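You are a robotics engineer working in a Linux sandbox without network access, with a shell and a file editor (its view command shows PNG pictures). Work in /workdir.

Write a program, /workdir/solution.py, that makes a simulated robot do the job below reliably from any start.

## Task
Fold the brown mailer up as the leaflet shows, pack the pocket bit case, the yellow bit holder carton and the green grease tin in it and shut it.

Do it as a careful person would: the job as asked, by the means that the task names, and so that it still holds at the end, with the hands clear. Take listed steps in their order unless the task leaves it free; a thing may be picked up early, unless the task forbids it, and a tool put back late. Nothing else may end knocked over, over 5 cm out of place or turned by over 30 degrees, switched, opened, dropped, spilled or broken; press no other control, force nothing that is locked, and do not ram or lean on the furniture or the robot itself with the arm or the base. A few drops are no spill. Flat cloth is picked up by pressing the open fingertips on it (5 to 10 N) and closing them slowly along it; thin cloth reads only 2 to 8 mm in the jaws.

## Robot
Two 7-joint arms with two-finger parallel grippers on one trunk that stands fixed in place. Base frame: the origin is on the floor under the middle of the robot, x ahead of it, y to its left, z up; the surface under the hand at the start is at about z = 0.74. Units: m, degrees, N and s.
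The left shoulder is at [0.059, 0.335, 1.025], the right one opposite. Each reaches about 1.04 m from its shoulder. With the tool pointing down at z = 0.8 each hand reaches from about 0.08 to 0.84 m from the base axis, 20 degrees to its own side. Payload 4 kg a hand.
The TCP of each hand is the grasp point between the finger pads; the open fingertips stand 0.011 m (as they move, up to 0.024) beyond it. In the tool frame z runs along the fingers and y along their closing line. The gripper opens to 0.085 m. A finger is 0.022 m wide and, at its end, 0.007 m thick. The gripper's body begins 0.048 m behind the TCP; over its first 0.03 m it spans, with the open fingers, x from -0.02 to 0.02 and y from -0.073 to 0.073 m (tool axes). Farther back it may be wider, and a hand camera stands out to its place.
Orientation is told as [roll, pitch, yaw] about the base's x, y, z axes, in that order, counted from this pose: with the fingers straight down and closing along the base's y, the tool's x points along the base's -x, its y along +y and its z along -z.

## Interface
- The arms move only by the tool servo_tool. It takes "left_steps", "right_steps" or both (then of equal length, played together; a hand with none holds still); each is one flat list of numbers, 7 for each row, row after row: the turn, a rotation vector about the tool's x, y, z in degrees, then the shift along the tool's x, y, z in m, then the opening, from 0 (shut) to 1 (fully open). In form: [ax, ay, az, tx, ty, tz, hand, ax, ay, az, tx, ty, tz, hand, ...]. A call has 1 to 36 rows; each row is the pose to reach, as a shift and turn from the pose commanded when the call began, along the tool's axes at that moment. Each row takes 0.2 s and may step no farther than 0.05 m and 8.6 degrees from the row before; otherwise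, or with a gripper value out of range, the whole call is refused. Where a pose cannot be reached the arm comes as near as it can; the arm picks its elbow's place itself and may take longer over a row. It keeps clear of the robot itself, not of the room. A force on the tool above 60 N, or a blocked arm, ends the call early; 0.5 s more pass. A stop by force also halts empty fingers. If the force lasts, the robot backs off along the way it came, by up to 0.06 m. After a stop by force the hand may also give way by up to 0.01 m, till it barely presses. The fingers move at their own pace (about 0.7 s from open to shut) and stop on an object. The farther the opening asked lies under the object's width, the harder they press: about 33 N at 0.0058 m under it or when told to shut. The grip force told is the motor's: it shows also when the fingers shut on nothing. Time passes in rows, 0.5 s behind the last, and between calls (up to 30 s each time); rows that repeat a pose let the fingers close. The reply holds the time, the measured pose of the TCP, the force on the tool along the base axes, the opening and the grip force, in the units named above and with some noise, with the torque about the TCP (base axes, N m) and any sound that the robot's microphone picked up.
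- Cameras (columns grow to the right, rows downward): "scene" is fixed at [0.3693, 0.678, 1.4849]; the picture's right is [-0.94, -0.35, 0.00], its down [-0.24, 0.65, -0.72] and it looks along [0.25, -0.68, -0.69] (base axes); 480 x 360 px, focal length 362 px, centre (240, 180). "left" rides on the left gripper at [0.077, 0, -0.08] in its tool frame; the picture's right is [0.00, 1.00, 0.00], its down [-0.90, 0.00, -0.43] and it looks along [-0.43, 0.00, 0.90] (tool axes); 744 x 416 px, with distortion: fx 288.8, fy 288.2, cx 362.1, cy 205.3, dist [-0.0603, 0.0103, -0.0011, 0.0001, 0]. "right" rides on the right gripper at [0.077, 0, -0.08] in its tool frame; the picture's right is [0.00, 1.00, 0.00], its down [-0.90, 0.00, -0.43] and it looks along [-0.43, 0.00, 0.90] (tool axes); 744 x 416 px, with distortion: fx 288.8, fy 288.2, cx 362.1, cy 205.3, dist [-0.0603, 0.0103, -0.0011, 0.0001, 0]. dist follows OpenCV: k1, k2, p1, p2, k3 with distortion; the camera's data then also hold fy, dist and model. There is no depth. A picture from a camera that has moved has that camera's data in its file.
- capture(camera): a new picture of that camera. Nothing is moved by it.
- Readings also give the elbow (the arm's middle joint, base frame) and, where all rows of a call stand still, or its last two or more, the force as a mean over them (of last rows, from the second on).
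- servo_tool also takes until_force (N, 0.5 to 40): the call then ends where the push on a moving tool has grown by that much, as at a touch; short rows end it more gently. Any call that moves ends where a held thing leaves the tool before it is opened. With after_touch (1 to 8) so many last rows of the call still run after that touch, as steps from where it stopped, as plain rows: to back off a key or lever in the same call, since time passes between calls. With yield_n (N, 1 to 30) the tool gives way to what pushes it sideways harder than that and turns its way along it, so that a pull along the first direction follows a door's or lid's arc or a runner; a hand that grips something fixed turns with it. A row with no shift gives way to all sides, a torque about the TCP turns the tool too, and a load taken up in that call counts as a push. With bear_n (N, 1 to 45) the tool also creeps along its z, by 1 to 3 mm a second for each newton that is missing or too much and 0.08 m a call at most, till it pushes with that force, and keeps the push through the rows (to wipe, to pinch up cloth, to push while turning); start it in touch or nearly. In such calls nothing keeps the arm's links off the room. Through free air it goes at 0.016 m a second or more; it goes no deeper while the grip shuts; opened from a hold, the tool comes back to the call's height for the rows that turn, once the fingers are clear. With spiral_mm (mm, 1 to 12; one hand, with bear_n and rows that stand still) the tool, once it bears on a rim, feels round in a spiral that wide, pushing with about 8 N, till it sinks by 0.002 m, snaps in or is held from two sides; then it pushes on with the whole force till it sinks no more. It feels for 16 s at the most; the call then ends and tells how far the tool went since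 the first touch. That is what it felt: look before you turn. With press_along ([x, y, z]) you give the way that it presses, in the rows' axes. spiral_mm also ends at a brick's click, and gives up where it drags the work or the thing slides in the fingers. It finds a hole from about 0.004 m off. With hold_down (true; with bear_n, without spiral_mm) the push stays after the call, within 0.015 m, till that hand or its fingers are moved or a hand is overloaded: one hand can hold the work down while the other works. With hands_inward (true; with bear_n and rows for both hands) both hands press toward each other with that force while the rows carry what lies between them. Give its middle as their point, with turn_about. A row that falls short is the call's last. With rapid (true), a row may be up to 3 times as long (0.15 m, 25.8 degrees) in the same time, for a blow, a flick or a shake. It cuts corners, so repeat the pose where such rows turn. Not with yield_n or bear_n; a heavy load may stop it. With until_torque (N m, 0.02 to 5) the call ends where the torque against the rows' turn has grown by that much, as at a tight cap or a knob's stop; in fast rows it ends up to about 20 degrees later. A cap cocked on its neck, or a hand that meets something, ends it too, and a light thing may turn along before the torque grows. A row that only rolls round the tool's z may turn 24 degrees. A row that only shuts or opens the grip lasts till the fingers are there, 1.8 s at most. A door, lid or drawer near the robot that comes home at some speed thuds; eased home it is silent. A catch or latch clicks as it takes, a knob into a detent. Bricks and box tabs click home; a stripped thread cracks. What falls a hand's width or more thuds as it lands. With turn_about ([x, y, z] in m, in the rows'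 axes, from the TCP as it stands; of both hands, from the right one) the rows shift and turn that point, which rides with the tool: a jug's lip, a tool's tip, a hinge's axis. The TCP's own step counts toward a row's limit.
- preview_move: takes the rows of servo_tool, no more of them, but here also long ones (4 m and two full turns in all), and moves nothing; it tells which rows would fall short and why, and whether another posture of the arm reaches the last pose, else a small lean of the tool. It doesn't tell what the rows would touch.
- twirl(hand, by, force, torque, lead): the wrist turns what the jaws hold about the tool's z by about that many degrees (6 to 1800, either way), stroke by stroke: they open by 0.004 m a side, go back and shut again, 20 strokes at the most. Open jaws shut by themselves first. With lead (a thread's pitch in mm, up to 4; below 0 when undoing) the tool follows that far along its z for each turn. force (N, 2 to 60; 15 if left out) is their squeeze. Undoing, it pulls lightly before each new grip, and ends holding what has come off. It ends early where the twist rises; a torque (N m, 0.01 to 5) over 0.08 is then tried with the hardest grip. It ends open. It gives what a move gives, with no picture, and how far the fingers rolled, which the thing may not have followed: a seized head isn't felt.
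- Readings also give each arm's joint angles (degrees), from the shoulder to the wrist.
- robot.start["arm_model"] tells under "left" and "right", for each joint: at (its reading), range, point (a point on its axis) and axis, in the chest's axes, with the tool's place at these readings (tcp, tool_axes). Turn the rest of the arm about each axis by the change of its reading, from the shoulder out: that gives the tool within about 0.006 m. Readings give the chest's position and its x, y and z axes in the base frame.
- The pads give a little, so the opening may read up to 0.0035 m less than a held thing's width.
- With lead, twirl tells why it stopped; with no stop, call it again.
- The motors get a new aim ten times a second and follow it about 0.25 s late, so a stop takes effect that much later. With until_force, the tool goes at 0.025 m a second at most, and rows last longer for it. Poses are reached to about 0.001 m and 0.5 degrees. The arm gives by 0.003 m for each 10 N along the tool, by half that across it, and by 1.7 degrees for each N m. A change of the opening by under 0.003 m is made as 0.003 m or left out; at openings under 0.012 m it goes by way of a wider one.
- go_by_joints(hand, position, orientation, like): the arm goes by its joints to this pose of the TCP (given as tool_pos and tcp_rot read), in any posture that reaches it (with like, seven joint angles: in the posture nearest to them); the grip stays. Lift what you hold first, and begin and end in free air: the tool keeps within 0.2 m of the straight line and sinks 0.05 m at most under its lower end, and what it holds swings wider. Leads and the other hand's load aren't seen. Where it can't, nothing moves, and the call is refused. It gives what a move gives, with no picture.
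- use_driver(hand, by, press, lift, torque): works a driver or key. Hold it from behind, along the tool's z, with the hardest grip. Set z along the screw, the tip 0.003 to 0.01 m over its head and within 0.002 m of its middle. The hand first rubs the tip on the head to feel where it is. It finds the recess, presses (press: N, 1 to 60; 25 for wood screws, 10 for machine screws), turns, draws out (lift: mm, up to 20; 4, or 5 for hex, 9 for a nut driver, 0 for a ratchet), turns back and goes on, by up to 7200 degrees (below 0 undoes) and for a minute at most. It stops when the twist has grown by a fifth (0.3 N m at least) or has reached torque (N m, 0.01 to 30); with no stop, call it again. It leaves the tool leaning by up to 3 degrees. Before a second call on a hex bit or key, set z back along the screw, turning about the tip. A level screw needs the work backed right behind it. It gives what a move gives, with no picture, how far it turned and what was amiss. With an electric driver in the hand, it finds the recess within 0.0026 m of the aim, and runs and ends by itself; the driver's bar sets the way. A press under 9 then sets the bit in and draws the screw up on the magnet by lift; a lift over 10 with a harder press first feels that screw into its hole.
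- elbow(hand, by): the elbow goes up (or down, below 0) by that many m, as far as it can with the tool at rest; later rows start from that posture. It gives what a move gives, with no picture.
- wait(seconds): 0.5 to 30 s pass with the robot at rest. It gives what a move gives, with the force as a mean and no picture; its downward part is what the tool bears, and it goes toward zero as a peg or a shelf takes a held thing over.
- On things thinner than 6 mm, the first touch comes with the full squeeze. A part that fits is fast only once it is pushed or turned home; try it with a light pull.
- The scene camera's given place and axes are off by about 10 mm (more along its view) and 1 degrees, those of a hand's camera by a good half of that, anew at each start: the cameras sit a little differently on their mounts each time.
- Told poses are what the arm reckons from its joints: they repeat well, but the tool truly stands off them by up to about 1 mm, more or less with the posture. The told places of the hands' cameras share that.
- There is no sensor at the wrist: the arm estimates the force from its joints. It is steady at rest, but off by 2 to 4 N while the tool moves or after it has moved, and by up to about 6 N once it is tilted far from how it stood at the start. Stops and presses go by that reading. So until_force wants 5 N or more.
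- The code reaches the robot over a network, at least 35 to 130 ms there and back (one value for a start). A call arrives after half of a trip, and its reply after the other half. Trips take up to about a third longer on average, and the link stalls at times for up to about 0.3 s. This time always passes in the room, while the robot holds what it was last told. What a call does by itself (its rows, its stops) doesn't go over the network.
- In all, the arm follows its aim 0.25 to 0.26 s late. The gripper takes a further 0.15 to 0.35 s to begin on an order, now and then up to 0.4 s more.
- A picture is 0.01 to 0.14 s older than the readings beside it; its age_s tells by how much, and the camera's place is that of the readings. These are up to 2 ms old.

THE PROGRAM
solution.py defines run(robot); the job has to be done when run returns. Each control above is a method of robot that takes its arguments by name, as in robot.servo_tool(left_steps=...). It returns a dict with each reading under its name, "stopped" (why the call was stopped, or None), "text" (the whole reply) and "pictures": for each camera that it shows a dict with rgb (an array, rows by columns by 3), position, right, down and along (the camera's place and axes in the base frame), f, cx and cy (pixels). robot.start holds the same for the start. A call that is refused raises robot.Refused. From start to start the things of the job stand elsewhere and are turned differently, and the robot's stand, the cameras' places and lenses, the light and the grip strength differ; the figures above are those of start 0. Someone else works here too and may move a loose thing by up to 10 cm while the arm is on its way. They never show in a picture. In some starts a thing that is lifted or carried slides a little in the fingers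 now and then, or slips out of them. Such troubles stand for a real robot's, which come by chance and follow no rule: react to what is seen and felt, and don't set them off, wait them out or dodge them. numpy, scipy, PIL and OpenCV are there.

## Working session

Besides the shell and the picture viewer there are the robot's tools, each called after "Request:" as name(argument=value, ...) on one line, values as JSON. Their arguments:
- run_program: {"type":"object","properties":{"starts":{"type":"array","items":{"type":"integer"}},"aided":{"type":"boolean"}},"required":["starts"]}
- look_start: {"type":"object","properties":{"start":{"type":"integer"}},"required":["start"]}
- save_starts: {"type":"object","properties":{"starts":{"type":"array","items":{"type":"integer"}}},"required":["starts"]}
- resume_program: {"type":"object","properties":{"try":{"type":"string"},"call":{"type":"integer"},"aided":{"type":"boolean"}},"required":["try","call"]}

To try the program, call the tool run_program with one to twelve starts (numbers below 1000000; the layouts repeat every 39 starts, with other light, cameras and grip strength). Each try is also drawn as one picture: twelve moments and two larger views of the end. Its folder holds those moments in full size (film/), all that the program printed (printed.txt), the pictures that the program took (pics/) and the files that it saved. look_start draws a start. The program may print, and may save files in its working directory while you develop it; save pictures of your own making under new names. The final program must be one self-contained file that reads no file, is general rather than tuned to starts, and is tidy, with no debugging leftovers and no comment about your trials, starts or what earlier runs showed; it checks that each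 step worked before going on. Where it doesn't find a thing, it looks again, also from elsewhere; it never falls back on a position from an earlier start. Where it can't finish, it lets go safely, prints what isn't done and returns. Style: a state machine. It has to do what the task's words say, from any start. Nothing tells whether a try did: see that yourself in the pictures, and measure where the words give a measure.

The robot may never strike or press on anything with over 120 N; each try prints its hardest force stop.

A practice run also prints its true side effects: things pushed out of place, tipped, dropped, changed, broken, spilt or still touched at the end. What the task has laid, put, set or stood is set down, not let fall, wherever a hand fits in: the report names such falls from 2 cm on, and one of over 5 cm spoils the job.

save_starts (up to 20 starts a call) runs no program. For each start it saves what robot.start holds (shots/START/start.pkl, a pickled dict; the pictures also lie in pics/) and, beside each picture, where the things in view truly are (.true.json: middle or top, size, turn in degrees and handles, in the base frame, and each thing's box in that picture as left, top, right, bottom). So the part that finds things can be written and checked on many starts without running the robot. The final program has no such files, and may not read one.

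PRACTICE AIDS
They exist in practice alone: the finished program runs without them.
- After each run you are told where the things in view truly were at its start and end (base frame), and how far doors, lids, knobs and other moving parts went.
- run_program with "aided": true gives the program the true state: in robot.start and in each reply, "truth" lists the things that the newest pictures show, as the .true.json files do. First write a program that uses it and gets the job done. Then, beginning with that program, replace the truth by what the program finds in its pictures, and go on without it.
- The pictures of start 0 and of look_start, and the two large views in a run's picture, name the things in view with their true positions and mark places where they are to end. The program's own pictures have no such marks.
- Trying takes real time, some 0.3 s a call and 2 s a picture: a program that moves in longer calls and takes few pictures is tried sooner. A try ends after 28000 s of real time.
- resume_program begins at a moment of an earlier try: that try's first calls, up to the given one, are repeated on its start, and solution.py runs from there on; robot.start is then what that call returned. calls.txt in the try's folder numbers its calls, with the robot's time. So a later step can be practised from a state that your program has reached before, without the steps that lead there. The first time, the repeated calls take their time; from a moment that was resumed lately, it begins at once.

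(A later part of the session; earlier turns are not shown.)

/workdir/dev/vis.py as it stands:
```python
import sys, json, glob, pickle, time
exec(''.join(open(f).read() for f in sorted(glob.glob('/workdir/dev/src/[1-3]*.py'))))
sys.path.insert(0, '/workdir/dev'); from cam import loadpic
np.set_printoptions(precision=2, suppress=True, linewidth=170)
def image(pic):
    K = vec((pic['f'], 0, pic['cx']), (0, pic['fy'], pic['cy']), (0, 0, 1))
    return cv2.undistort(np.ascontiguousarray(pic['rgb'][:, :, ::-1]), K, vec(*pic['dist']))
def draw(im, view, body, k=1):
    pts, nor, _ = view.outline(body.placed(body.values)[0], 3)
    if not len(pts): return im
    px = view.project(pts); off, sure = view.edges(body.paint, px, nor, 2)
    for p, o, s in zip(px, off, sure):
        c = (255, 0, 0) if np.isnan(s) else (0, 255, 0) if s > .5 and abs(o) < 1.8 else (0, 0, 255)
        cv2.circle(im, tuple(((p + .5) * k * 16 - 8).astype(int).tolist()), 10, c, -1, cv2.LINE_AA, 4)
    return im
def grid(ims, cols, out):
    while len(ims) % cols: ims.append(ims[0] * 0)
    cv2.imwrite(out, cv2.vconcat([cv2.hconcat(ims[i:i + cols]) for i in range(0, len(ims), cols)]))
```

```bash
cd /workdir && head -c 29000 dev/src/50_job.py
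```

```text
REACH = 728
GRIP_DEPTH = 9
LOCKED = {"outer": 89.5, "top": 92.5, "inner": 87, "front ear": 89.4, "back ear": 89.4}


def require(condition, complaint):
    if not condition:
        raise Trouble(complaint)


class Job:
    """The state machine. Each state does one step, checks it and names the next state."""

    def __init__(self, robot):
        self.robot, self.arms = robot, Arms(robot)
        self.cameras, self.table = {side: Camera() for side in NAME}, Table()
        self.box, self.items = mailer(), items()
        self.slack = {hinge: 2.0 for hinge in self.box.keys[6:]}
        self.unsure, self.holds, self.locked, self.packed = {}, {}, [], []
        self.edge = self.carried = None

    # Looking

    def look(self, side):
        return View(self.robot.capture(camera=NAME[side])["pictures"][NAME[side]], self.cameras[side])

    def see(self, side):
        """Measures the mailer from where the hand stands, and first of all the hinges that have been worked on."""
        view, box = self.look(side), self.box
        for hinge, angle in self.unsure.items():
            box[hinge] = angle
        start = box.values.copy()
        for span, turn in ((14, 4), (126, 35)):
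            box.values = start.copy()
            search(box, view, span, turn)
            for hinge in self.unsure:
                scan(box, view, hinge, range(-40, 131, 4))
            if refine(box, [view], {"x": 10, "y": 10, "yaw": 5, **self.slack, **dict.fromkeys(self.unsure, 10)}) > FOUND:
                self.unsure = {}
                return box.frame
        box.values = start
        raise Trouble("the mailer is not where it was, or not in the shape it should have")

    def inspect(self, side):
        self.arms.go(side, lookout(self.box.frame, side))
        return self.see(side)

    def overviews(self):
        """Pictures of the table from ever new places."""
        for x, y, yaw in ((520, 330, 10), (640, 200, 90), (480, 120, 10), (640, 400, 170), (400, 330, 90)):
            for side in (RIGHT, LEFT):
                self.arms.go(side, parked(side), upright(vec(x, -side * y, TABLE + 250), -side * yaw, 40))
                yield self.look(side)
                self.arms.go(side, upright(vec(450, -side * 380, TABLE + 230), -side * 80, 40), parked(side))

    def find(self, body, views):
        """Finds a body in the first of these pictures that shows it, or else looks about for it."""
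        turn = 180 if body is self.box else 0 if body.round else 90
        require(any(spot(body, view, turn) > FOUND for view in itertools.chain(views, self.overviews())), f"the {body.name} is not to be seen")

    # Holding

    def hold(self, side, part):
        """Has this hand, and no other, hold the mailer down by its front wall, its lid or its side wall."""
        arms = self.arms
        if self.holds.get(side) != part:
            if part == "lid":
                self.hold(-side, "front")
            else:
                self.release(-side)
            self.release(side)
            box = self.inspect(side)
            if part == "lid":
                angle = min(self.box["back"], 85)
                arms.go(side, box.pose(side, (200, 20, 190), 70, out=45, turn=45), on_lid(box, side, angle, 70, 90), on_lid(box, side, angle, 70))
                arms.go(side, *[on_lid(box, side, angle, 0)] * 4)
                arms.arc(side, lambda angle: on_lid(box, side, angle, 0), angle, 91)
                self.box["back"] = 90
            else:
                grip = on_front if part == "front" else on_side
                arms.go(side, grip(box, side, 40, 90), grip(box, side, 40))
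                arms.go(side, *[grip(box, side, 0)] * 4)
            self.holds[side] = part
            arms.press(side, 8 if part == "lid" else 10)
            require(1 < arms.gap(side) < 13, f"the fingers have missed the mailer's {part}")
        self.release(-side)

    def release(self, side):
        if self.holds.pop(side, None):
            self.arms.grip(side, 40)
            self.arms.withdraw(side, -110 * self.arms.aim[side][1][:, 2])
            self.arms.go(side, lookout(self.box.frame, side))

    def drag(self, x, near, far):
        """Slides the mailer square to the table's edge, till it stands no more than near before or far beyond x."""
        for _ in range(7):
            box, flat = self.box.frame, self.box["back"] < 20
            turn = (-90 - box.yaw + 180) % 360 - 180
            if -near < box.x - x < far and abs(box.y) < 15 and abs(turn) < 3:
                return
            start = box.point(0, 40 * flat, 0)
            end = start + (0.01, 0, 0) if abs(turn) > 70 else Frame(x, 0, -90).point(0, 40 * flat, 0)
            end = end + (end - start) * (0.08 + 3 / np.linalg.norm(end - start))
            turn = np.clip(turn, -70, 70)
            side = LEFT if (start[1] > 0 if flat else turn < 0) else RIGHT
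            yaw = -side * 50 - turn / 2 if flat else -turn
            self.arms.go(-side, parked(-side))
            self.arms.go(side, upright(start + (0, 0, 150 if flat else 220), yaw, OPEN))
            if np.linalg.norm(self.see(side).origin - box.origin) > 6:
                continue
            self.arms.go(side, upright(start + (0, 0, 30), yaw, OPEN), upright(start + (0, 0, 6), yaw, OPEN))
            self.arms.bear(side, [self.arms.aim[side]] * 3, 15)
            height = self.arms.aim[side][0][2] - tip_depth(OPEN) - TABLE
            self.arms.bear(side, [upright(end + (0, 0, height), yaw + turn, OPEN)], 15)
            self.arms.withdraw(side, (0, 0, 60 if flat else 220))
            self.box["yaw"] = (box.yaw + turn + 270) % 360 - 270
            self.box.values[:2] = (end - rot("z", self.box["yaw"]) @ (0, 40 * flat, 0))[:2]
            self.inspect(side)
        raise Trouble("the mailer does not slide into place")

    def slide(self, x):
        """Slides the mailer along with the right hand, which presses on its floor, and lets it go."""
        self.arms.bear(RIGHT, [self.arms.shifted(RIGHT, vec(x - self.box["x"], 0, 0))], 15)
        self.box["x"] += 0.92 * (x - self.box["x"])
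        self.arms.withdraw(RIGHT, (0, 0, 90))

    def workplace(self):
        return max(505, self.edge + 90)

    # Carrying

    def grasp(self, item):
        """The hand, its frame and its outward lean for taking an item across its width."""
        side = LEFT if item["y"] > 0 else RIGHT
        shoulder = vec(59, -side * 335, 1025)
        toward = shoulder - item.frame.origin
        inward = np.degrees(np.arctan2(side * toward[1], side * toward[0]))
        for lean in range(0, 49, 6):
            middle = (inward + 270) % 360 - 270 if lean else -90
            yaw = middle if item.round else middle + (item["yaw"] - middle + 90) % 180 - 90
            frame = Frame(item["x"], item["y"], yaw)
            position, axes, _ = frame.pose(side, (0, 0, 70), OPEN, out=lean, back=-4, turn=90)
            if np.linalg.norm(position - 309.5 * axes[:, 2] - shoulder) < REACH:
                return side, frame, lean
        raise Trouble(f"the {item.name} lies out of reach")

    def pick(self, item):
        """Lifts an item a little; tells the hand that has it."""
        arms, side = self.arms, None
        for _ in range(5):
            last, (side, frame, lean) = side, self.grasp(item)
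            if side != last:
                arms.go(-side, parked(-side))
                arms.go(side, upright(vec(min(frame.x, 650), -side * max(abs(frame.y), 250), TABLE + 170), -side * 120, OPEN))

            def over(height, gap):
                lowest = item["z"] + item.height - GRIP_DEPTH + 6 * sin(lean)
                return frame.pose(side, (0, 0, lowest + height), gap, out=lean, back=-4, turn=90)

            arms.go(side, over(60, OPEN))
            aimed = item.values.copy()
            self.find(item, [self.look(side)])
            if np.linalg.norm(item.values[:2] - aimed[:2]) < 8 and np.allclose(arms.aim[side][0], over(60, OPEN)[0]):
                break
        else:
            raise Trouble(f"the {item.name} does not lie still")
        side, frame, lean = self.grasp(item)
        arms.go(side, over(20, item.width + 16), over(0, item.width + 16), step=15)
        arms.go(side, *[over(0, item.width + 3)] * 2, *[over(0, item.width - item.squeeze)] * 4)
        self.carried = side, item, arms.measured(side), item.values.copy()
        self.carry(over(25, item.width - item.squeeze), step=12)
        return side

    def carry(self, *poses, step=30.0):
        """Moves the carried item and measures where it then is."""
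        side, item, (p0, r0), values = self.carried
        self.arms.go(side, *poses, step=step, carrying=True)
        p1, r1 = self.arms.measured(side)
        item.values[:3] = p1 + r1 @ r0.T @ (values[:3] + (0, 0, TABLE) - p0) - (0, 0, TABLE)
        item.values[3:] = Rotation.from_matrix(r1 @ r0.T @ Rotation.from_euler("ZYX", values[3:], degrees=True).as_matrix()).as_euler("ZYX", degrees=True)
        require(self.measure(item, side, {"x": 4, "y": 4, "z": 2, "yaw": 1, "pitch": 4}), f"the {item.name} has slipped out of the fingers")
        self.carried = side, item, (p1, r1), item.values.copy()

    def measure(self, item, side, spreads):
        return refine(item, [self.look(side)], spreads, reaches=(16, 10, 6, 4, 3, 2)) > 0.4

    def unload(self, gap, *retreat):
        side = self.carried[0]
        self.arms.go(side, *[self.arms.shifted(side, 0, gap)] * 4)
        self.carried = None
        self.arms.go(side, *[self.arms.shifted(side, vec(*shift)) for shift in retreat], step=15)

    # States

    def survey(self):
        """Finds the things and the table's edge, and learns how each hand camera sits from pictures of the blank."""
        arms, box = self.arms, self.box
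        views = {side: [View(self.robot.start["pictures"][NAME[side]], self.cameras[side])] for side in NAME}
        for side in NAME:
            arms.jump(side, parked(side))
        self.find(box, views[LEFT] + views[RIGHT])
        x, y, _ = box.frame.point(0, 50, 0)
        middle = Frame(np.clip(x, 450, 590), np.clip(y, -90, 90), -90)
        for side in NAME:
            for pose in (parked(side), lookout(Frame(self.box["x"], middle.y, -90), side), middle.pose(side, (50, -50, 220), 40, turn=5),
                         middle.pose(side, (60, 0, 200), 40, out=20, turn=90), middle.pose(side, (80, 10, 170), 40, turn=175)):
                arms.go(side, pose)
                views[side].append(self.look(side))
            arms.go(side, middle.pose(side, (200, -30, 220), 40, turn=90), parked(side))
        self.calibrate(views[LEFT] + views[RIGHT])
        for view in views[LEFT] + views[RIGHT]:
            self.table.add(view)
        self.edge = self.table.front_edge() - 5
        for item in self.items:
            self.find(item, [view for pair in zip(*views.values()) for view in pair])
        return self.make_room

    def calibrate(self, views):
        mounts = [camera.mount for camera in self.cameras.values()]
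        fit = refine(self.box, views, {"x": 20, "y": 20, "yaw": 5}, (20, 14, 9, 6, 4, 3, 2, 2), mounts)
        require(fit > 0.7, "the pictures of the blank do not agree")

    def make_room(self):
        """Moves items that lie in the way of the folding, or too far off for an upright hand."""
        box, table = self.box, self.table
        work = Frame(self.workplace(), 0, -90)
        swept = [vec(*[work.point(x, y, 0) for x in (-295, 295) for y in (-50, 15)])]
        turn = (-90 - box["yaw"] + 180) % 360 - 180
        stations = [(*box.frame.point(0, 40, 0)[:2], box["yaw"] + part * turn) for part in ((0, 0.6) if abs(turn) > 70 else (0,))]
        stations += [(self.edge + 78, 0, box["yaw"] + turn), (work.x + 40, 0, box["yaw"] + turn)]
        for first, last in zip(stations, stations[1:]):
            for x, y, yaw in np.linspace(first, last, 20):
                swept += box.placed(np.r_[Frame(x, y, yaw).point(0, -40, 0)[:2], 0, yaw, box.values[4:]])[0]
        needed = table.covered(swept)
        for item in self.items:
            if table.distance(needed)[table.covered(item.parts()) > 0].min() > 8 and self.grasp(item)[2] == 0:
                continue
            side = self.pick(item)
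            taken = needed | table.covered([other.parts()[0] for other in self.items if other is not item])
            free = table.bare | (table.distance(table.covered(item.parts())) < 12)
            room = table.distance(taken | (1 - free))
            span = np.linalg.norm(table.cells[..., :2] - (59, -side * 335), axis=-1)
            merit = np.minimum(room, item.size + 30) - 0.03 * np.linalg.norm(table.cells - item.frame.origin, axis=-1)
            merit[(span > 685) | (-side * table.cells[..., 1] < 200)] = -np.inf
            shift = table.cells.reshape(-1, 3)[merit.argmax()] - item.frame.origin
            self.carry(self.arms.shifted(side, shift))
            self.arms.go(side, self.arms.shifted(side, vec(0, 0, 1.5 - item["z"])), step=6)
            item["z"] = item["pitch"] = item["roll"] = 0
            self.unload(item.width + 14, (0, 0, 70))
            self.arms.go(side, upright(self.arms.aim[side][0] + (-40, 0, 70), -side * 120, 40), parked(side))
        return self.lift_back_wall

    def lift_back_wall(self):
        """Tips the blank over the table's edge to get a finger under the lid, and bends the back wall up."""
        arms = self.arms
        self.drag(self.edge + 38, 7, 6)
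        box, self.unsure = self.box.frame, {"back": 46}
        arms.play({LEFT: [box.pose(LEFT, (160, 220, 100), 0, out=72, turn=90)], RIGHT: [box.pose(RIGHT, (0, -102, z), OPEN) for z in (40, 6)]})
        arms.go(RIGHT, box.pose(RIGHT, (0, -102, 3 - 0.42 * (91 + self.edge - box.x)), OPEN), step=5)
        arms.go(LEFT, under_lid(box, 19, 130), under_lid(box, 19))
        arms.go(RIGHT, box.pose(RIGHT, (0, -102, 0), OPEN), step=5)
        floor = [box.pose(RIGHT, (-10, -15, z), OPEN, back=-15, spot=(11, 0)) for z in (50, 20, 4)]
        arms.go(RIGHT, box.pose(RIGHT, (0, -102, 50), OPEN), *floor[:2])
        arms.go(RIGHT, floor[2], step=5)
        arms.press(RIGHT, 30)
        arms.arc(LEFT, lambda angle: under_lid(box, angle), 20, 102)
        arms.arc(LEFT, lambda angle: under_lid(box, angle), 102, 32)
        arms.go(LEFT, under_lid(box, 32, 140))
        self.slide(self.edge + 88)
        self.inspect(RIGHT)
        require(self.box["back"] > 30, "the back wall has not come up")
        return self.crease_back_wall

    def crease_back_wall(self):
        """Folds the back wall far over, so that it springs back to nearly upright."""
        arms, box = self.arms, self.box.frame
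        start, self.unsure = self.box["back"] - 16, {"back": 76}
        flap = [box.pose(RIGHT, (180, 5, z), 80, out=35, turn=90, spot=(-11, 0)) for z in (70, 7)]
        arms.play({RIGHT: flap, LEFT: [under_lid(box, start, 140), under_lid(box, start)]})
        arms.press(RIGHT, 40)
        arms.arc(LEFT, lambda angle: under_lid(box, angle), start, 146)
        arms.wait(9)
        arms.arc(LEFT, lambda angle: under_lid(box, angle), 146, 62)
        arms.go(LEFT, under_lid(box, 62, 170), under_lid(box, 62, 220), lookout(box, LEFT))
        arms.withdraw(RIGHT, (0, 0, 80))
        self.inspect(RIGHT)
        require(self.box["back"] > 64, "the back wall does not stay up")
        return self.fold_front_wall

    def fold_front_wall(self):
        """Folds the front wall, which overhangs the table's edge, far over."""
        arms = self.arms
        if not 68 < self.box["x"] - self.edge < 91 or abs(self.box["yaw"] + 90) > 5:
            self.drag(self.edge + 82, 12, 8)
        box = self.box.frame
        start, self.unsure = max(self.box["front"] - 15, 0), {"front": 93, ("front ear", RIGHT): -35, ("front ear", LEFT): -35}
        floor = [box.pose(RIGHT, (x, y, z), OPEN, back=-10, spot=(11, 0)) for x, y, z in ((160, -10, 110), (45, 16, 90), (45, 16, 7))]
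        arms.play({RIGHT: floor, LEFT: [lookout(box, LEFT), box.pose(LEFT, (140, -120, 100), 0, back=-10)]})
        arms.press(RIGHT, 40)
        position, axes, _ = under_front(box, start)
        arms.go(LEFT, *[(position + box.axes @ shift, axes, 0) for shift in ((0, -20, 70), (0, -20, 0), (0, -10, 0))])
        arms.arc(LEFT, lambda angle: under_front(box, angle), start, 167)
        arms.wait(9)
        arms.arc(LEFT, lambda angle: under_front(box, angle), 167, 75)
        arms.go(LEFT, arms.shifted(LEFT, vec(0, 0, 70)), lookout(box, LEFT))
        self.slide(self.workplace())
        self.box["back"] -= 3
        self.inspect(RIGHT)
        require(self.box["front"] > 85, "the front wall does not stay up")
        return self.fold_ears

    def fold_ears(self):
        arms = self.arms
        for side, (ear, end) in itertools.product(NAME, (("back ear", 1), ("front ear", -1))):
            if self.box[ear, side] < 60:
                self.hold(-side, "front")
                box = self.inspect(side)
                start, self.unsure = -22 if end > 0 else -50, {(ear, side): 80}
                arms.go(side, box.pose(side, (190, end * 20, 90), 0, out=45), box.pose(side, (180, 80 if end > 0 else -105, 40), 0, out=45))
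                arms.arc(side, lambda angle: behind_ear(box, side, end, angle), start, 150, by=10)
                arms.wait(2)
                arms.arc(side, lambda angle: behind_ear(box, side, end, angle), 150, 55, by=12)
                arms.go(side, arms.shifted(side, box.axes @ (side * 50, 0, 50)))
                self.inspect(side)
                require(self.box[ear, side] > 60, f"the {NAME[side]} {ear} does not stay in")
        return self.lift_flaps

    def lift_flaps(self):
        """Rubs the end of each side flap off the table with a finger pad, so that a fingertip fits under it."""
        arms = self.arms
        for side in (RIGHT, LEFT):
            if self.box["inner", side] < 14:
                self.hold(-side, "front")
                box, self.unsure = self.inspect(side), {("inner", side): 24}

                def pad(x, z, out=12):
                    return box.pose(side, (x, -24, z), OPEN, out=out, spot=(0, OPEN / 2))

                arms.go(side, pad(227, 50), pad(227, 8))
                arms.go(side, pad(226, -0.5), pad(214, -0.5), pad(212, 10), pad(207, 20, 16), pad(199, 30, 24), step=3.5)
                arms.go(side, pad(187, 42, 32), pad(180, 48, 36), step=6)
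                arms.go(side, pad(215, 45, 30), pad(235, 80, 30))
                self.inspect(side)
                require(self.box["inner", side] >= 14, f"the {NAME[side]} side flap has not come off the table")
        return self.crease_side_wall

    def crease_side_wall(self):
        """Stands a side flap up against the ears and bends it in right above the outer wall, to crease the wall's narrow top."""
        arms, side = self.arms, LEFT if self.locked else RIGHT
        self.hold(-side, "side" if self.locked else "lid")
        box, self.unsure = self.inspect(side), {("outer", side): 48, ("top", side): 50, ("inner", side): 28}

        def follow(step, *points):
            arms.go(side, *[beside_wall(box, side, *point) for point in points], step=step)

        if self.box["outer", side] < 25:
            follow(45, (290, 90, 30), (240, 30), (235, 8), (205, 8))
            follow(12, (200, 22), (190, 50), (170, 77), (140, 97), (110, 104), (80, 102), (120, 100, 55), (160, 82, 60))
        follow(20, (185, 65, 60), (160, 40, 60))
        follow(10, (135, 50, 60), (120, 62, 60), (104, 69, 55), (98, 71, 50))
        follow(3, (92, 71, 42), (86, 67, 28), (81, 60, 8), (77, 51, -8), (77, 42, -20), (77, 42, -20))
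        follow(12, (77, 52, -8), (82, 66, 10), (105, 76, 35), (135, 70, 45), (175, 70))
        self.inspect(side)
        require(self.box["outer", side] > 30 and self.box["top", side] + self.box["inner", side] > 50, f"the {NAME[side]} side flap does not stay bent")
        return self.lock_side_wall

    def lock_side_wall(self):
        """Rolls the inner wall over the ears, pinches it to the outer wall and pushes its tab down into the slot."""
        arms, side = self.arms, LEFT if self.locked else RIGHT
        self.hold(-side, "side" if self.locked else "lid")
        box, clicks = self.inspect(side), arms.clicks
        self.unsure = {(part, side): LOCKED[part] for part in ("outer", "top", "inner")}

        def follow(step, *points):
            arms.go(side, *[beside_wall(box, side, *point) for point in points], step=step)

        def astride(z, gap):
            return box.pose(side, (94.9, -14, z), gap)

        follow(45, (200, 70, 55, 52), (175, 26, 62, 52))
        follow(6, (146, 22, 62, 52), (130, 32, 60, 46), (114, 41, 56, 44), (96, 44, 48, 48), (95, 42, 38, 62))
        follow(5, (95, 40, 23, 53), (95, 30, 10, 43), (96, 17, 0, 30))
        follow(2, (98, 16, 0, 23), (99.5, 19, 0, 17), (100.5, 24, 0, 12))
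        arms.go(side, *[astride(25, 0)] * 6)
        for height in range(27, 39, 2):
            if arms.gap(side) > 10.5:
                arms.go(side, astride(height, 0), step=0.7)
        require(arms.gap(side) < 12, f"the {NAME[side]} inner wall does not come home")
        arms.bear(side, [arms.aim[side]] * 8, 40)
        arms.grip(side, 24)
        arms.withdraw(side, (0, 0, 70))
        arms.go(side, astride(75, 24), *[astride(75, 0)] * 4, astride(64, 0))
        arms.press(side, 22)
        if arms.clicks == clicks:
            arms.press(side, 42)
        arms.withdraw(side, (0, 0, 40))
        arms.go(side, box.pose(side, (130, -45, 120), 0, out=15))
        if arms.clicks > clicks:
            fixed = {**{(part, side): angle for part, angle in LOCKED.items()}, "front": 89.3, "back": 89.3}
            for hinge, angle in fixed.items():
                self.box[hinge], self.slack[hinge] = angle, 0.3
            self.unsure = {("outer", side): LOCKED["outer"]}
        self.inspect(side)
        require(self.box["outer", side] > 84, f"the {NAME[side]} side wall has not locked")
        self.locked.append(side)
        return self.pack if len(self.locked) == 2 else self.crease_side_wall

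    def pack(self):
        """Lays the case and the tin side by side on the floor and the carton on both."""
        arms = self.arms
        for item in self.items:
            if item not in self.packed:
                for side in NAME:
                    self.release(side)
                side = self.pick(item)
                box, gap = self.inspect(-side), item.width - item.squeeze
                depth = item.height - GRIP_DEPTH

                def over(x, y, z):
                    return box.pose(side, (side * x, y, z + depth), gap, back=-4, turn=90)

                x, z = item.berth
                y = box.local(item.frame.origin)[1]
                self.carry(over(side * max(245, side * box.local(item.frame.origin)[0]), y, 30), over(side * 245, -45, 30), over(side * 200, -45, 76))
                self.carry(over(x, -45, 76), over(x, -17, 76))
                x += np.clip(x - box.local(item.frame.origin)[0], -12, 12)
                arms.go(side, over(x, -7, 66), over(x, -7, 42), step=8, carrying=True)
                arms.go(side, over(x, -7, z), step=5, carrying=True)
                self.unload(item.width + 4, (0, 0, 50), box.axes @ (0, -25, 75))
                item.values[:] = *box.point(item.berth[0], -7, 0)[:2], z - 13 if z < 20 else 19.8, box.yaw, 0, 0
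                require(self.measure(item, side, {"x": 5, "y": 5, "z": 1, "yaw": 5}), f"the {item.name} does not lie in the box")
                self.packed.append(item)
                arms.go(side, box.pose(side, (190, -50, 130), 40, out=10, turn=80))
                self.inspect(side)
        return self.fold_tuck

    def fold_tuck(self):
        arms, side = self.arms, RIGHT
        self.hold(-side, "side")
        box = self.inspect(side)
        start, self.unsure = self.box["tuck"], {"tuck": 63}
        arms.go(side, box.pose(side, (220, 0, 200), 50, out=35, turn=160), box.pose(side, (200, 30, 210), 50, out=45, turn=270),
                on_tuck(box, side, start, 50, 110), on_tuck(box, side, start, 50))
        arms.go(side, *[on_tuck(box, side, start, 0)] * 4)
        arms.arc(side, lambda angle: on_tuck(box, side, angle, 0), start, 112)
        arms.wait(4)
        arms.arc(side, lambda angle: on_tuck(box, side, angle, 0), 112, 62, by=8)
        arms.grip(side, 30)
        arms.go(side, on_tuck(box, side, 62, 30, 110), box.pose(side, (220, 20, 200), 0, out=45, turn=200))
        self.inspect(side)
        require(self.box["tuck"] > 45, "the tuck flap does not stay bent")
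        return self.fold_wings

    def fold_wings(self):
        """Pinches each wing flat onto the lid, so that it springs back to square."""
        arms = self.arms
        for side in (RIGHT, LEFT):
            if self.box["wing", side] < 87:
                self.hold(-side, "side")
                box, self.unsure = self.inspect(side), {("wing", side): 94}
                arms.go(side, box.pose(side, (220, 60, 170), 0, out=55, turn=90), at_wing(box, side, 200, 30, 0), at_wing(box, side, 170, 30, 0))
                arms.arc(side, lambda angle: behind_wing(box, side, angle), -25, 145, by=8)
                arms.go(side, at_wing(box, side, 54, -12, 20), *[at_wing(box, side, 54, -1.4, 0)] * 5)
                arms.go(side, at_wing(box, side, 54, -12, 20), *[behind_wing(box, side, angle) for angle in (145, 145, 130, 115, 100, 85, 70)],
                        at_wing(box, side, 190, -35, 45))
                self.inspect(side)
                require(self.box["wing", side] >= 87, f"the {NAME[side]} wing does not stay bent")
        return self.shut_lid

    def shut_lid(self):
        """Brings the lid down with wings and tuck flap inside, while the left hand presses on its wall."""
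        arms = self.arms
        for side in NAME:
            self.release(side)
        box = self.inspect(LEFT)
        arms.go(LEFT, *[box.pose(LEFT, (66.3 + 0.6 * z, 0, z), 70, out=22, turn=turn) for z, turn in ((230, 90), (230, 180), (230, 270), (63, 270))])
        arms.press(LEFT, 25)
        box, self.unsure = self.inspect(RIGHT), {"lid": 90}
        above = [box.pose(RIGHT, (40, 23, z), 50, turn=90, spot=(0, 25)) for z in (215, 185, 150)]
        arms.go(RIGHT, box.pose(RIGHT, (190, 10, 230), 50, out=30, turn=90), *above[:2])
        arms.go(RIGHT, above[2], astride_tuck(box, RIGHT, 2), step=6)
        arms.arc(RIGHT, lambda angle: astride_tuck(box, RIGHT, angle), 2, 68, by=2.3)
        arms.go(RIGHT, over_lid(box, RIGHT, 69, -15))
        arms.arc(RIGHT, lambda angle: over_lid(box, RIGHT, angle), 70, 88, by=2)
        arms.press(RIGHT, 15)
        arms.withdraw(RIGHT, (0, 0, 70))
        arms.go(RIGHT, lookout(box, RIGHT))
        arms.withdraw(LEFT, (0, 0, 70))
        arms.go(LEFT, box.pose(LEFT, (200, 0, 200), 40, out=25, turn=160), lookout(box, LEFT))
        arms.wait(3)
        self.box["tuck"] = self.box["wing", LEFT] = self.box["wing", RIGHT] = 90
        self.inspect(RIGHT)
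        require(self.box["lid"] > 86, "the lid does not stay shut")
        return None
```

```bash
cd /workdir && cat dev/devjob.py dev/mk.sh dev/res.py dev/show.py dev/calls.py; ls runs | tail -8
```

```text
import pickle, time, traceback, sys
SHORT = {'front wall': 'front', 'back wall': 'back', 'lid': 'lid', 'tuck flap': 'tuck'}
for _s, _n in NAME.items():
    SHORT.update({f'{_n} {a}': (b, _s) for a, b in (('front ear', 'front ear'), ('back ear', 'back ear'), ('outer wall', 'outer'), ('wall top', 'top'), ('inner wall', 'inner'), ('lid wing', 'wing'))})
def short(k): return k[0].upper() if isinstance(k, str) else NAME[k[1]][0] + ''.join(w[0] for w in k[0].split())
EDGES = [(589, 17, 450), (518, -30, 400), (545, 2, 400), (600, 86, 450), (613, 48, 400), (537, 25, 400), (540, 36, 400), (528, -25, 400), (487, 11, 400), (596, 27, 450), (559, 102, 450), (566, -179, 400), (591, 38, 450), (550, 40, 450), (552, -58, 450), (477, -59, 350), (507, -52, 400), (561, -5, 450), (565, -1, 400), (612, 33, 450), (522, 84, 400), (560, -155, 400), (541, -7, 400), (567, -32, 400), (568, 92, 450), (436, 14, 300), (500, 30, 400), (382, -81, 300), (601, 41, 450), (500, -129, 400), (564, -47, 400), (616, 98, 450), (519, 31, 400), (539, 1, 400), (572, -107, 400), (584, 40, 400), (531, 46, 400), (566, -29, 450), (582, 8, 450)]
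def things(reply):
    t = reply.get('truth', [])
    if isinstance(t, dict): t = t.get('things', t)
    return {x['name']: x for x in t}
class Tap:
    """Wraps the robot: counts calls, keeps truth, logs."""
    def __init__(s, robot):
        s.r, s.start, s.Refused, s.known, s.fresh, s.calls, s.n = robot, robot.start, robot.Refused, things(robot.start), {}, [], 0
    total = 0
    def __getattr__(s, name):
        def call(**k):
            rep = getattr(s.r, name)(**k); s.total += 1; s.fresh = things(rep); s.known.update(s.fresh)
            if name == 'capture': s.pic = rep['pictures'][k['camera']]
            else:
                s.n += 1; fr = sys._getframe(1); where = []
                while fr:
                    if isinstance(fr.f_locals.get('self'), Job): where.append(f'{fr.f_code.co_name}:{fr.f_lineno}')
                    fr = fr.f_back
                s.calls.append(dict(n=s.n, where=where[::-1], hands=[h for h in ('left', 'right') if h + '_steps' in k], known=dict(s.known), fresh=list(s.fresh), reply={a: b for a, b in rep.items() if a not in ('pictures', 'truth')}))
            return rep
        return call
class DevJob(Job):
    TRUTH = True
    def __init__(self, robot):
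        super().__init__(Tap(robot)); self.looks = []; self.out = open('log.txt', 'w')
    def say(self, *a): print(*a, file=self.out, flush=True)
    def look(self, side):
        snap = self.snapshot(); v = super().look(side); t = self.robot
        self.looks.append(dict(side=side, n=t.n, pic={k: x for k, x in t.pic.items() if k != 'rgb'}, png=cv2.imencode('.png', np.ascontiguousarray(t.pic['rgb'][:, :, ::-1]))[1], known=dict(t.known), fresh=list(t.fresh), by=sys._getframe(1).f_code.co_name,
                               state=self.state.__name__, box=self.box.values.copy(), items=[i.values.copy() for i in self.items], slack=dict(self.slack), mount=self.cameras[side].mount.copy(), green=self.cameras[side].green, snap=snap))
        return v
    def true_box(self):
        k, b = self.robot.known, mailer(); m = k['brown mailer']; b.values[:] = self.box.values
        b['x'], b['y'], b['yaw'] = 1000 * m['centre'][0], 1000 * m['centre'][1], (m['yaw'] + 270) % 360 - 270
        for n, key in SHORT.items():
            if 'brown mailer ' + n in k: b[key] = k['brown mailer ' + n]['now']
        return b
    def see(self, side):
        ok = True; expected = dict(self.unsure)
        try: super().see(side)
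        except Trouble:
            ok = False
            if not self.TRUTH: raise
            self.unsure = {}
        finally:
            self.looks[-1].update(expected=dict(expected), seen=self.box.values.copy())
            if self.robot.known:
                t = self.true_box(); e = self.box.values - t.values
                self.say(f"#{len(self.looks) - 1} n{self.robot.n} {self.state.__name__} {NAME[side][0]} {'' if ok else 'LOST'} at {t['x']:.0f} {t['y']:.0f} {t['yaw']:.0f} err {e[0]:.1f} {e[1]:.1f} {e[3]:.1f} |", *[f'{short(k)}{t[k]:.0f}{d:+.0f}' for k, d in zip(t.keys[6:], e[6:]) if k in dict(expected) or abs(d) > 4])
        if self.TRUTH: self.box.values[:] = t.values
        return self.box.frame
    def item_error(self, item, tag):
        m = self.robot.known.get(item.name)
        if not m: return
        c = item.values[:3] + (0, 0, TABLE + item.height / 2) - 1000 * vec(*m['centre'])
        self.say(f"#{len(self.looks) - 1} n{self.robot.n} {tag} {item.paint} at {(1000 * vec(*m['centre']) - (0, 0, TABLE)).round()} tilt {m['tilt']} err {c.round(1)} {0 if item.round else (item['yaw'] - m['yaw'] + 90) % 180 - 90:.1f} pitch {item['pitch']:.1f} {'' if item.name in self.robot.fresh else 'stale'}")
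    def find(self, body, views):
        super().find(body, views)
        if body is not self.box: self.item_error(body, 'find')
    def measure(self, item, side, spreads):
        r = super().measure(item, side, spreads); self.item_error(item, f'measure {r}')
        return r or self.TRUTH
    def calibrate(self, views):
        super().calibrate(views); self.say('mounts', *[c.mount.round(1) for c in self.cameras.values()])
        if self.robot.known: self.say('calib err', (self.box.values - self.true_box().values)[[0, 1, 3]].round(1))
    def snapshot(self):
        return dict(n=self.robot.n, total=self.robot.total, state=self.state.__name__, box=self.box.values.tolist(), items=[i.values.tolist() for i in self.items], edge=float(self.edge or 0), holds=dict(self.holds), locked=list(self.locked), packed=len(self.packed), unsure=dict(self.unsure), slack=dict(self.slack),
                    cams={s: (c.mount.tolist(), tuple(map(float, c.green or ()))) for s, c in self.cameras.items()}, aim={s: (a[0].tolist(), a[1].tolist(), float(a[2])) for s, a in self.arms.aim.items()})
    def restore(self, d):
        self.box.values[:] = d['box']; self.edge, self.holds, self.locked, self.slack = d['edge'], d['holds'], d['locked'], d['slack']; self.packed = self.items[:d['packed']]; self.unsure = d.get('unsure', {})
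        for i, v in zip(self.items, d['items']): i.values[:] = v
        for s, (m, g) in d['cams'].items(): self.cameras[s].mount[:] = m; self.cameras[s].green = g
        self.arms.aim = {s: (vec(*a[0]), vec(*a[1]), a[2]) for s, a in d['aim'].items()}; self.robot.n = d['n']; self.robot.total = d['total']
        return getattr(self, d['state'])
RESUME, STOP = None, None
def run(robot):
    job = DevJob(robot); job.state = job.restore(RESUME) if RESUME else job.survey; snaps = []; t0 = time.process_time()
    try:
        while job.state and job.state.__name__ != STOP:
            snaps.append(job.snapshot()); job.say('==', job.state.__name__, 'n', job.robot.n, 't', job.arms.reply['t'], 'edge', job.edge)
            job.state = job.state()
        print('DONE')
    except Exception as e:
        tb = traceback.extract_tb(e.__traceback__)
        print('FAIL', job.state.__name__, 'n', job.robot.n, repr(e)[:300], [f'{f.name}:{f.lineno}' for f in tb[1:]])
    finally:
        if job.state: snaps.append(job.snapshot())
        pickle.dump(dict(looks=job.looks, calls=job.robot.calls, snaps=snaps), open('log.pkl', 'wb')); print('cpu', round(time.process_time() - t0))
#!/bin/bash
# usage: dev/mk.sh [extra python lines]   (development build)
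cd /workdir; cat dev/src/[1-5]*.py dev/devjob.py > solution.py; for l in "$@"; do echo "$l" >> solution.py; done; python3 -m py_compile solution.py && wc -l solution.py
import sys,pickle,glob,subprocess,os
run=glob.glob(f'/workdir/runs/{int(sys.argv[1]):03d}_*')[0]; L=pickle.load(open(run+'/log.pkl','rb')); w=sys.argv[2]
d=L['looks'][int(w)]['snap'] if w.isdigit() else [s for s in L['snaps'] if s['state']==w][0]
d.setdefault('total',d['n']+sum(l['n']<=d['n'] for l in L['looks']))
subprocess.run(['/workdir/dev/mk.sh','RESUME = '+repr(d),*sys.argv[3:]]); print(os.path.basename(run),'call',d['total'],d['state'],d['holds'])
# usage: show.py RUN look [look ...]  -> /tmp/m.png with believed (next look's) outlines
import sys,pickle,glob
exec(open('/workdir/dev/vis.py').read())
run=glob.glob(f'/workdir/runs/{sys.argv[1] if "_" in sys.argv[1] else "%03d_*" % int(sys.argv[1])}')[0]; L=pickle.load(open(run+'/log.pkl','rb'))['looks']
ims=[]
for i in map(int,sys.argv[2:]):
    l=L[i]; n=L[min(i+1,len(L)-1)]
    cam=Camera(); cam.mount[:]=l['mount']; cam.green=l['green']
    pic=dict(l['pic'],rgb=cv2.imdecode(l['png'],1)[:,:,::-1]); v=View(pic,cam)
    K=vec((v.focal[0],0,v.centre[0]),(0,v.focal[1],v.centre[1]),(0,0,1)); im=cv2.undistort(np.ascontiguousarray(pic['rgb'][:,:,::-1]),K,vec(*pic['dist']))
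    b=mailer(); b.values[:]=l.get('seen',l['box']); bodies=[b] if l['by']=='see' else []
    if l['by']!='see':
        for it,val in zip(items(),n['items']): it.values[:]=val; bodies.append(it)
    for b in bodies:
        p,_,_=v.outline(b.parts(),5)
        for q in v.project(p): cv2.circle(im,tuple(map(int,q+.5)),1,(0,0,255),-1)
    cv2.putText(im,str(i),(5,20),0,.7,(0,255,255),2); ims.append(im)
if len(ims)%2 and len(ims)>1: ims.append(0*ims[0])
cv2.imwrite('/tmp/m.png',ims[0] if len(ims)==1 else np.vstack([np.hstack(ims[k:k+2]) for k in range(0,len(ims),2)]))
import sys,pickle,glob,numpy as np
sys.path.insert(0,'/workdir/dev')
exec(open('/workdir/dev/vis.py').read())
exec(open('/workdir/dev/devjob.py').read().split('EDGES')[0])
run=glob.glob(f'/workdir/runs/{int(sys.argv[1]):03d}_*')[0]; L=pickle.load(open(run+'/log.pkl','rb'))
lo,hi=int(sys.argv[2]),int(sys.argv[3]); mode=sys.argv[4] if len(sys.argv)>4 else ''
last={}
for c in L['calls']:
    r=c['reply']; k=c['known']; m=k.get('brown mailer'); f=Frame(m['centre'][0]*1000,m['centre'][1]*1000,m['yaw']) if m else Frame(0,0,0)
    ang={short(v):round(k['brown mailer '+n]['now']) for n,v in SHORT.items() if 'brown mailer '+n in k}
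    ch=' '.join(f'{a}{v}' for a,v in ang.items() if abs(v-last.get(a,0))>1); last.update({a:v for a,v in ang.items() if abs(v-last.get(a,0))>1})
    if not lo<=c['n']<=hi: continue
    s=f"{c['n']} t{r['t']:.0f} {c['where'][-1].split(':')[0][:5]}:{c['where'][-1].split(':')[1]} "
    for h in c['hands']:
        R=rot('xyz',r[h+'_tcp_rot'])@DOWN; g=min(85,1000*r[h+'_width']); tip=f.local(1000*vec(*r[h+'_tool_pos'])+R[:,2]*tip_depth(g))
        s+=f"{h[0]}{tip.round().astype(int).tolist()} g{g:.1f} F{(vec(*r[h+'_force'])@f.axes).round().astype(int).tolist()} "
        if 'j' in mode: s+=f"q{np.round(r[h+'_joint angles']).astype(int).tolist()} e{r[h+'_elbow'][2]:.2f} "
    if m: s+=f"m {f.x:.0f} {f.y:.0f} {f.yaw:.0f} t{m['tilt']} {ch}"
    for w in ('right','left'):
        if w[0].upper() in mode:
            o,t,i=(k[f'brown mailer {w} {p}']['now'] for p in ('outer wall','wall top','inner wall'))
            s+=f" [{o:.1f} {t:.1f} {i:.1f} tab {98.3+58*cos(o)+6.8*cos(o+t)+58.4*cos(o+t+i):.1f} {1.4+58*sin(o)+6.8*sin(o+t)+58.4*sin(o+t+i):.1f}]"
    for l in r['text'].split('\n'):
        if 'heard' in l or 'reach' in l or 'stopped' in l: s+=' !'+l[:70]
    print(s.replace(', ',' '))
042_start3
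043_start3
044_start3
045_start3
046_start3
047_start3
048_start3
049_start3
```

```bash
cd /workdir && cat runs/049_start3/log.txt | tail -40; cat dev/vis.py; ls runs/049_start3
```

```text
== crease_side_wall n 145 t 357.2 edge 450.0
#0 n146 crease_side_wall r  at 545 -8 -91 err -0.4 -1.8 -0.4 |
#1 n153 crease_side_wall r  at 545 -10 -91 err -1.0 -0.6 -0.3 | rbe86-5 ro48-2 rt45+0 ri25+1
== lock_side_wall n 153 t 382.9 edge 450.0
#2 n154 lock_side_wall r  at 545 -10 -91 err -0.6 -0.4 -0.3 |
#3 n168 lock_side_wall r  at 543 -11 -91 err -0.7 -1.4 -0.3 | ro90-2
== crease_side_wall n 168 t 415.4 edge 450.0
#4 n172 crease_side_wall r  at 543 -11 -91 err -0.4 -1.4 -0.4 |
#5 n176 crease_side_wall l  at 544 -10 -91 err -0.9 -1.5 0.0 |
#6 n183 crease_side_wall l  at 544 -9 -91 err -1.2 -2.7 0.1 | lfe89-6 lbe89-8 lo49-2 lt42+1 li28-4
== lock_side_wall n 183 t 452.4 edge 450.0
#7 n184 lock_side_wall l  at 544 -9 -91 err -0.7 -2.6 0.1 |
#8 n200 lock_side_wall l  at 543 -9 -91 err -0.4 -1.2 0.3 | lo90-2
== pack n 200 t 487.2 edge 450.0
#9 n206 find purple at [603. 362.   8.] tilt 0 err [ 0.3 -1.1  0.5] -0.4 pitch 0.0 
#10 n209 measure True purple at [603. 362.  35.] tilt 0 err [ 0.2 -1.4 -2. ] 0.4 pitch 0.4 
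#11 n210 pack r  at 543 -9 -91 err -0.2 -2.3 -0.4 |
#12 n211 measure True purple at [502. 189.  85.] tilt 0 err [-0.   1.1 -1.7] -0.0 pitch 0.0 
#13 n212 measure True purple at [527.  19.  85.] tilt 0 err [-0.5  0.8 -2.1] -0.2 pitch 0.5 
#14 n216 measure True purple at [537.  19.  11.] tilt 0 err [-0.1  0.7 -0.8] 0.4 pitch -0.0 
#15 n218 pack l  at 544 -8 -91 err -1.2 -1.3 -0.2 |
#16 n221 find green at [ 613. -268.    8.] tilt 0 err [-2.  -0.4  0. ] 0.0 pitch -0.0 
#17 n224 measure True green at [ 611. -267.   34.] tilt 0 err [-1.8 -1.7 -0.8] 0.0 pitch -0.5 
#18 n225 pack l  at 544 -8 -91 err -1.0 -1.8 -0.3 |
#19 n226 measure True green at [ 495. -206.   85.] tilt 0 err [-0.7 -2.1 -1.1] 0.0 pitch -0.1 
#20 n227 measure True green at [526. -57.  85.] tilt 0 err [-1.5 -5.5 -4.4] 0.0 pitch -2.8 
#21 n231 measure False green at [536. -55.  19.] tilt 20 err [-1.1 -2.3 -7. ] 0.0 pitch 0.0 
#22 n233 pack r  at 544 -8 -91 err -0.9 -2.2 -0.5 |
#23 n236 find yellow at [ 735. -223.    8.] tilt 0 err [13.6  2.3  0. ] -0.5 pitch -0.0 
#24 n237 find yellow at [ 735. -223.    8.] tilt 0 err [-1.8 -0.6  0. ] -0.1 pitch -0.0 
#25 n238 find yellow at [ 735. -223.    8.] tilt 0 err [13.   2.2  0. ] -0.6 pitch -0.0 
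#26 n239 find yellow at [ 735. -223.    8.] tilt 0 err [-1.6 -0.5  0. ] -0.1 pitch -0.0 
#27 n240 find yellow at [ 735. -223.    8.] tilt 0 err [12.6  2.2  0. ] -0.6 pitch -0.0 
import sys, json, glob, pickle, time
exec(''.join(open(f).read() for f in sorted(glob.glob('/workdir/dev/src/[1-3]*.py'))))
sys.path.insert(0, '/workdir/dev'); from cam import loadpic
np.set_printoptions(precision=2, suppress=True, linewidth=170)
def image(pic):
    K = vec((pic['f'], 0, pic['cx']), (0, pic['fy'], pic['cy']), (0, 0, 1))
    return cv2.undistort(np.ascontiguousarray(pic['rgb'][:, :, ::-1]), K, vec(*pic['dist']))
def draw(im, view, body, k=1):
    pts, nor, _ = view.outline(body.placed(body.values)[0], 3)
    if not len(pts): return im
    px = view.project(pts); off, sure = view.edges(body.paint, px, nor, 2)
    for p, o, s in zip(px, off, sure):
        c = (255, 0, 0) if np.isnan(s) else (0, 255, 0) if s > .5 and abs(o) < 1.8 else (0, 0, 255)
        cv2.circle(im, tuple(((p + .5) * k * 16 - 8).astype(int).tolist()), 10, c, -1, cv2.LINE_AA, 4)
    return im
def grid(ims, cols, out):
    while len(ims) % cols: ims.append(ims[0] * 0)
    cv2.imwrite(out, cv2.vconcat([cv2.hconcat(ims[i:i + cols]) for i in range(0, len(ims), cols)]))
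calls.txt
film
film.png
log.pkl
log.txt
pics
printed.txt
solution.py
```

```bash
cd /workdir && python3 dev/show.py 49 23 24 20 21
```

```text
(no output)
```

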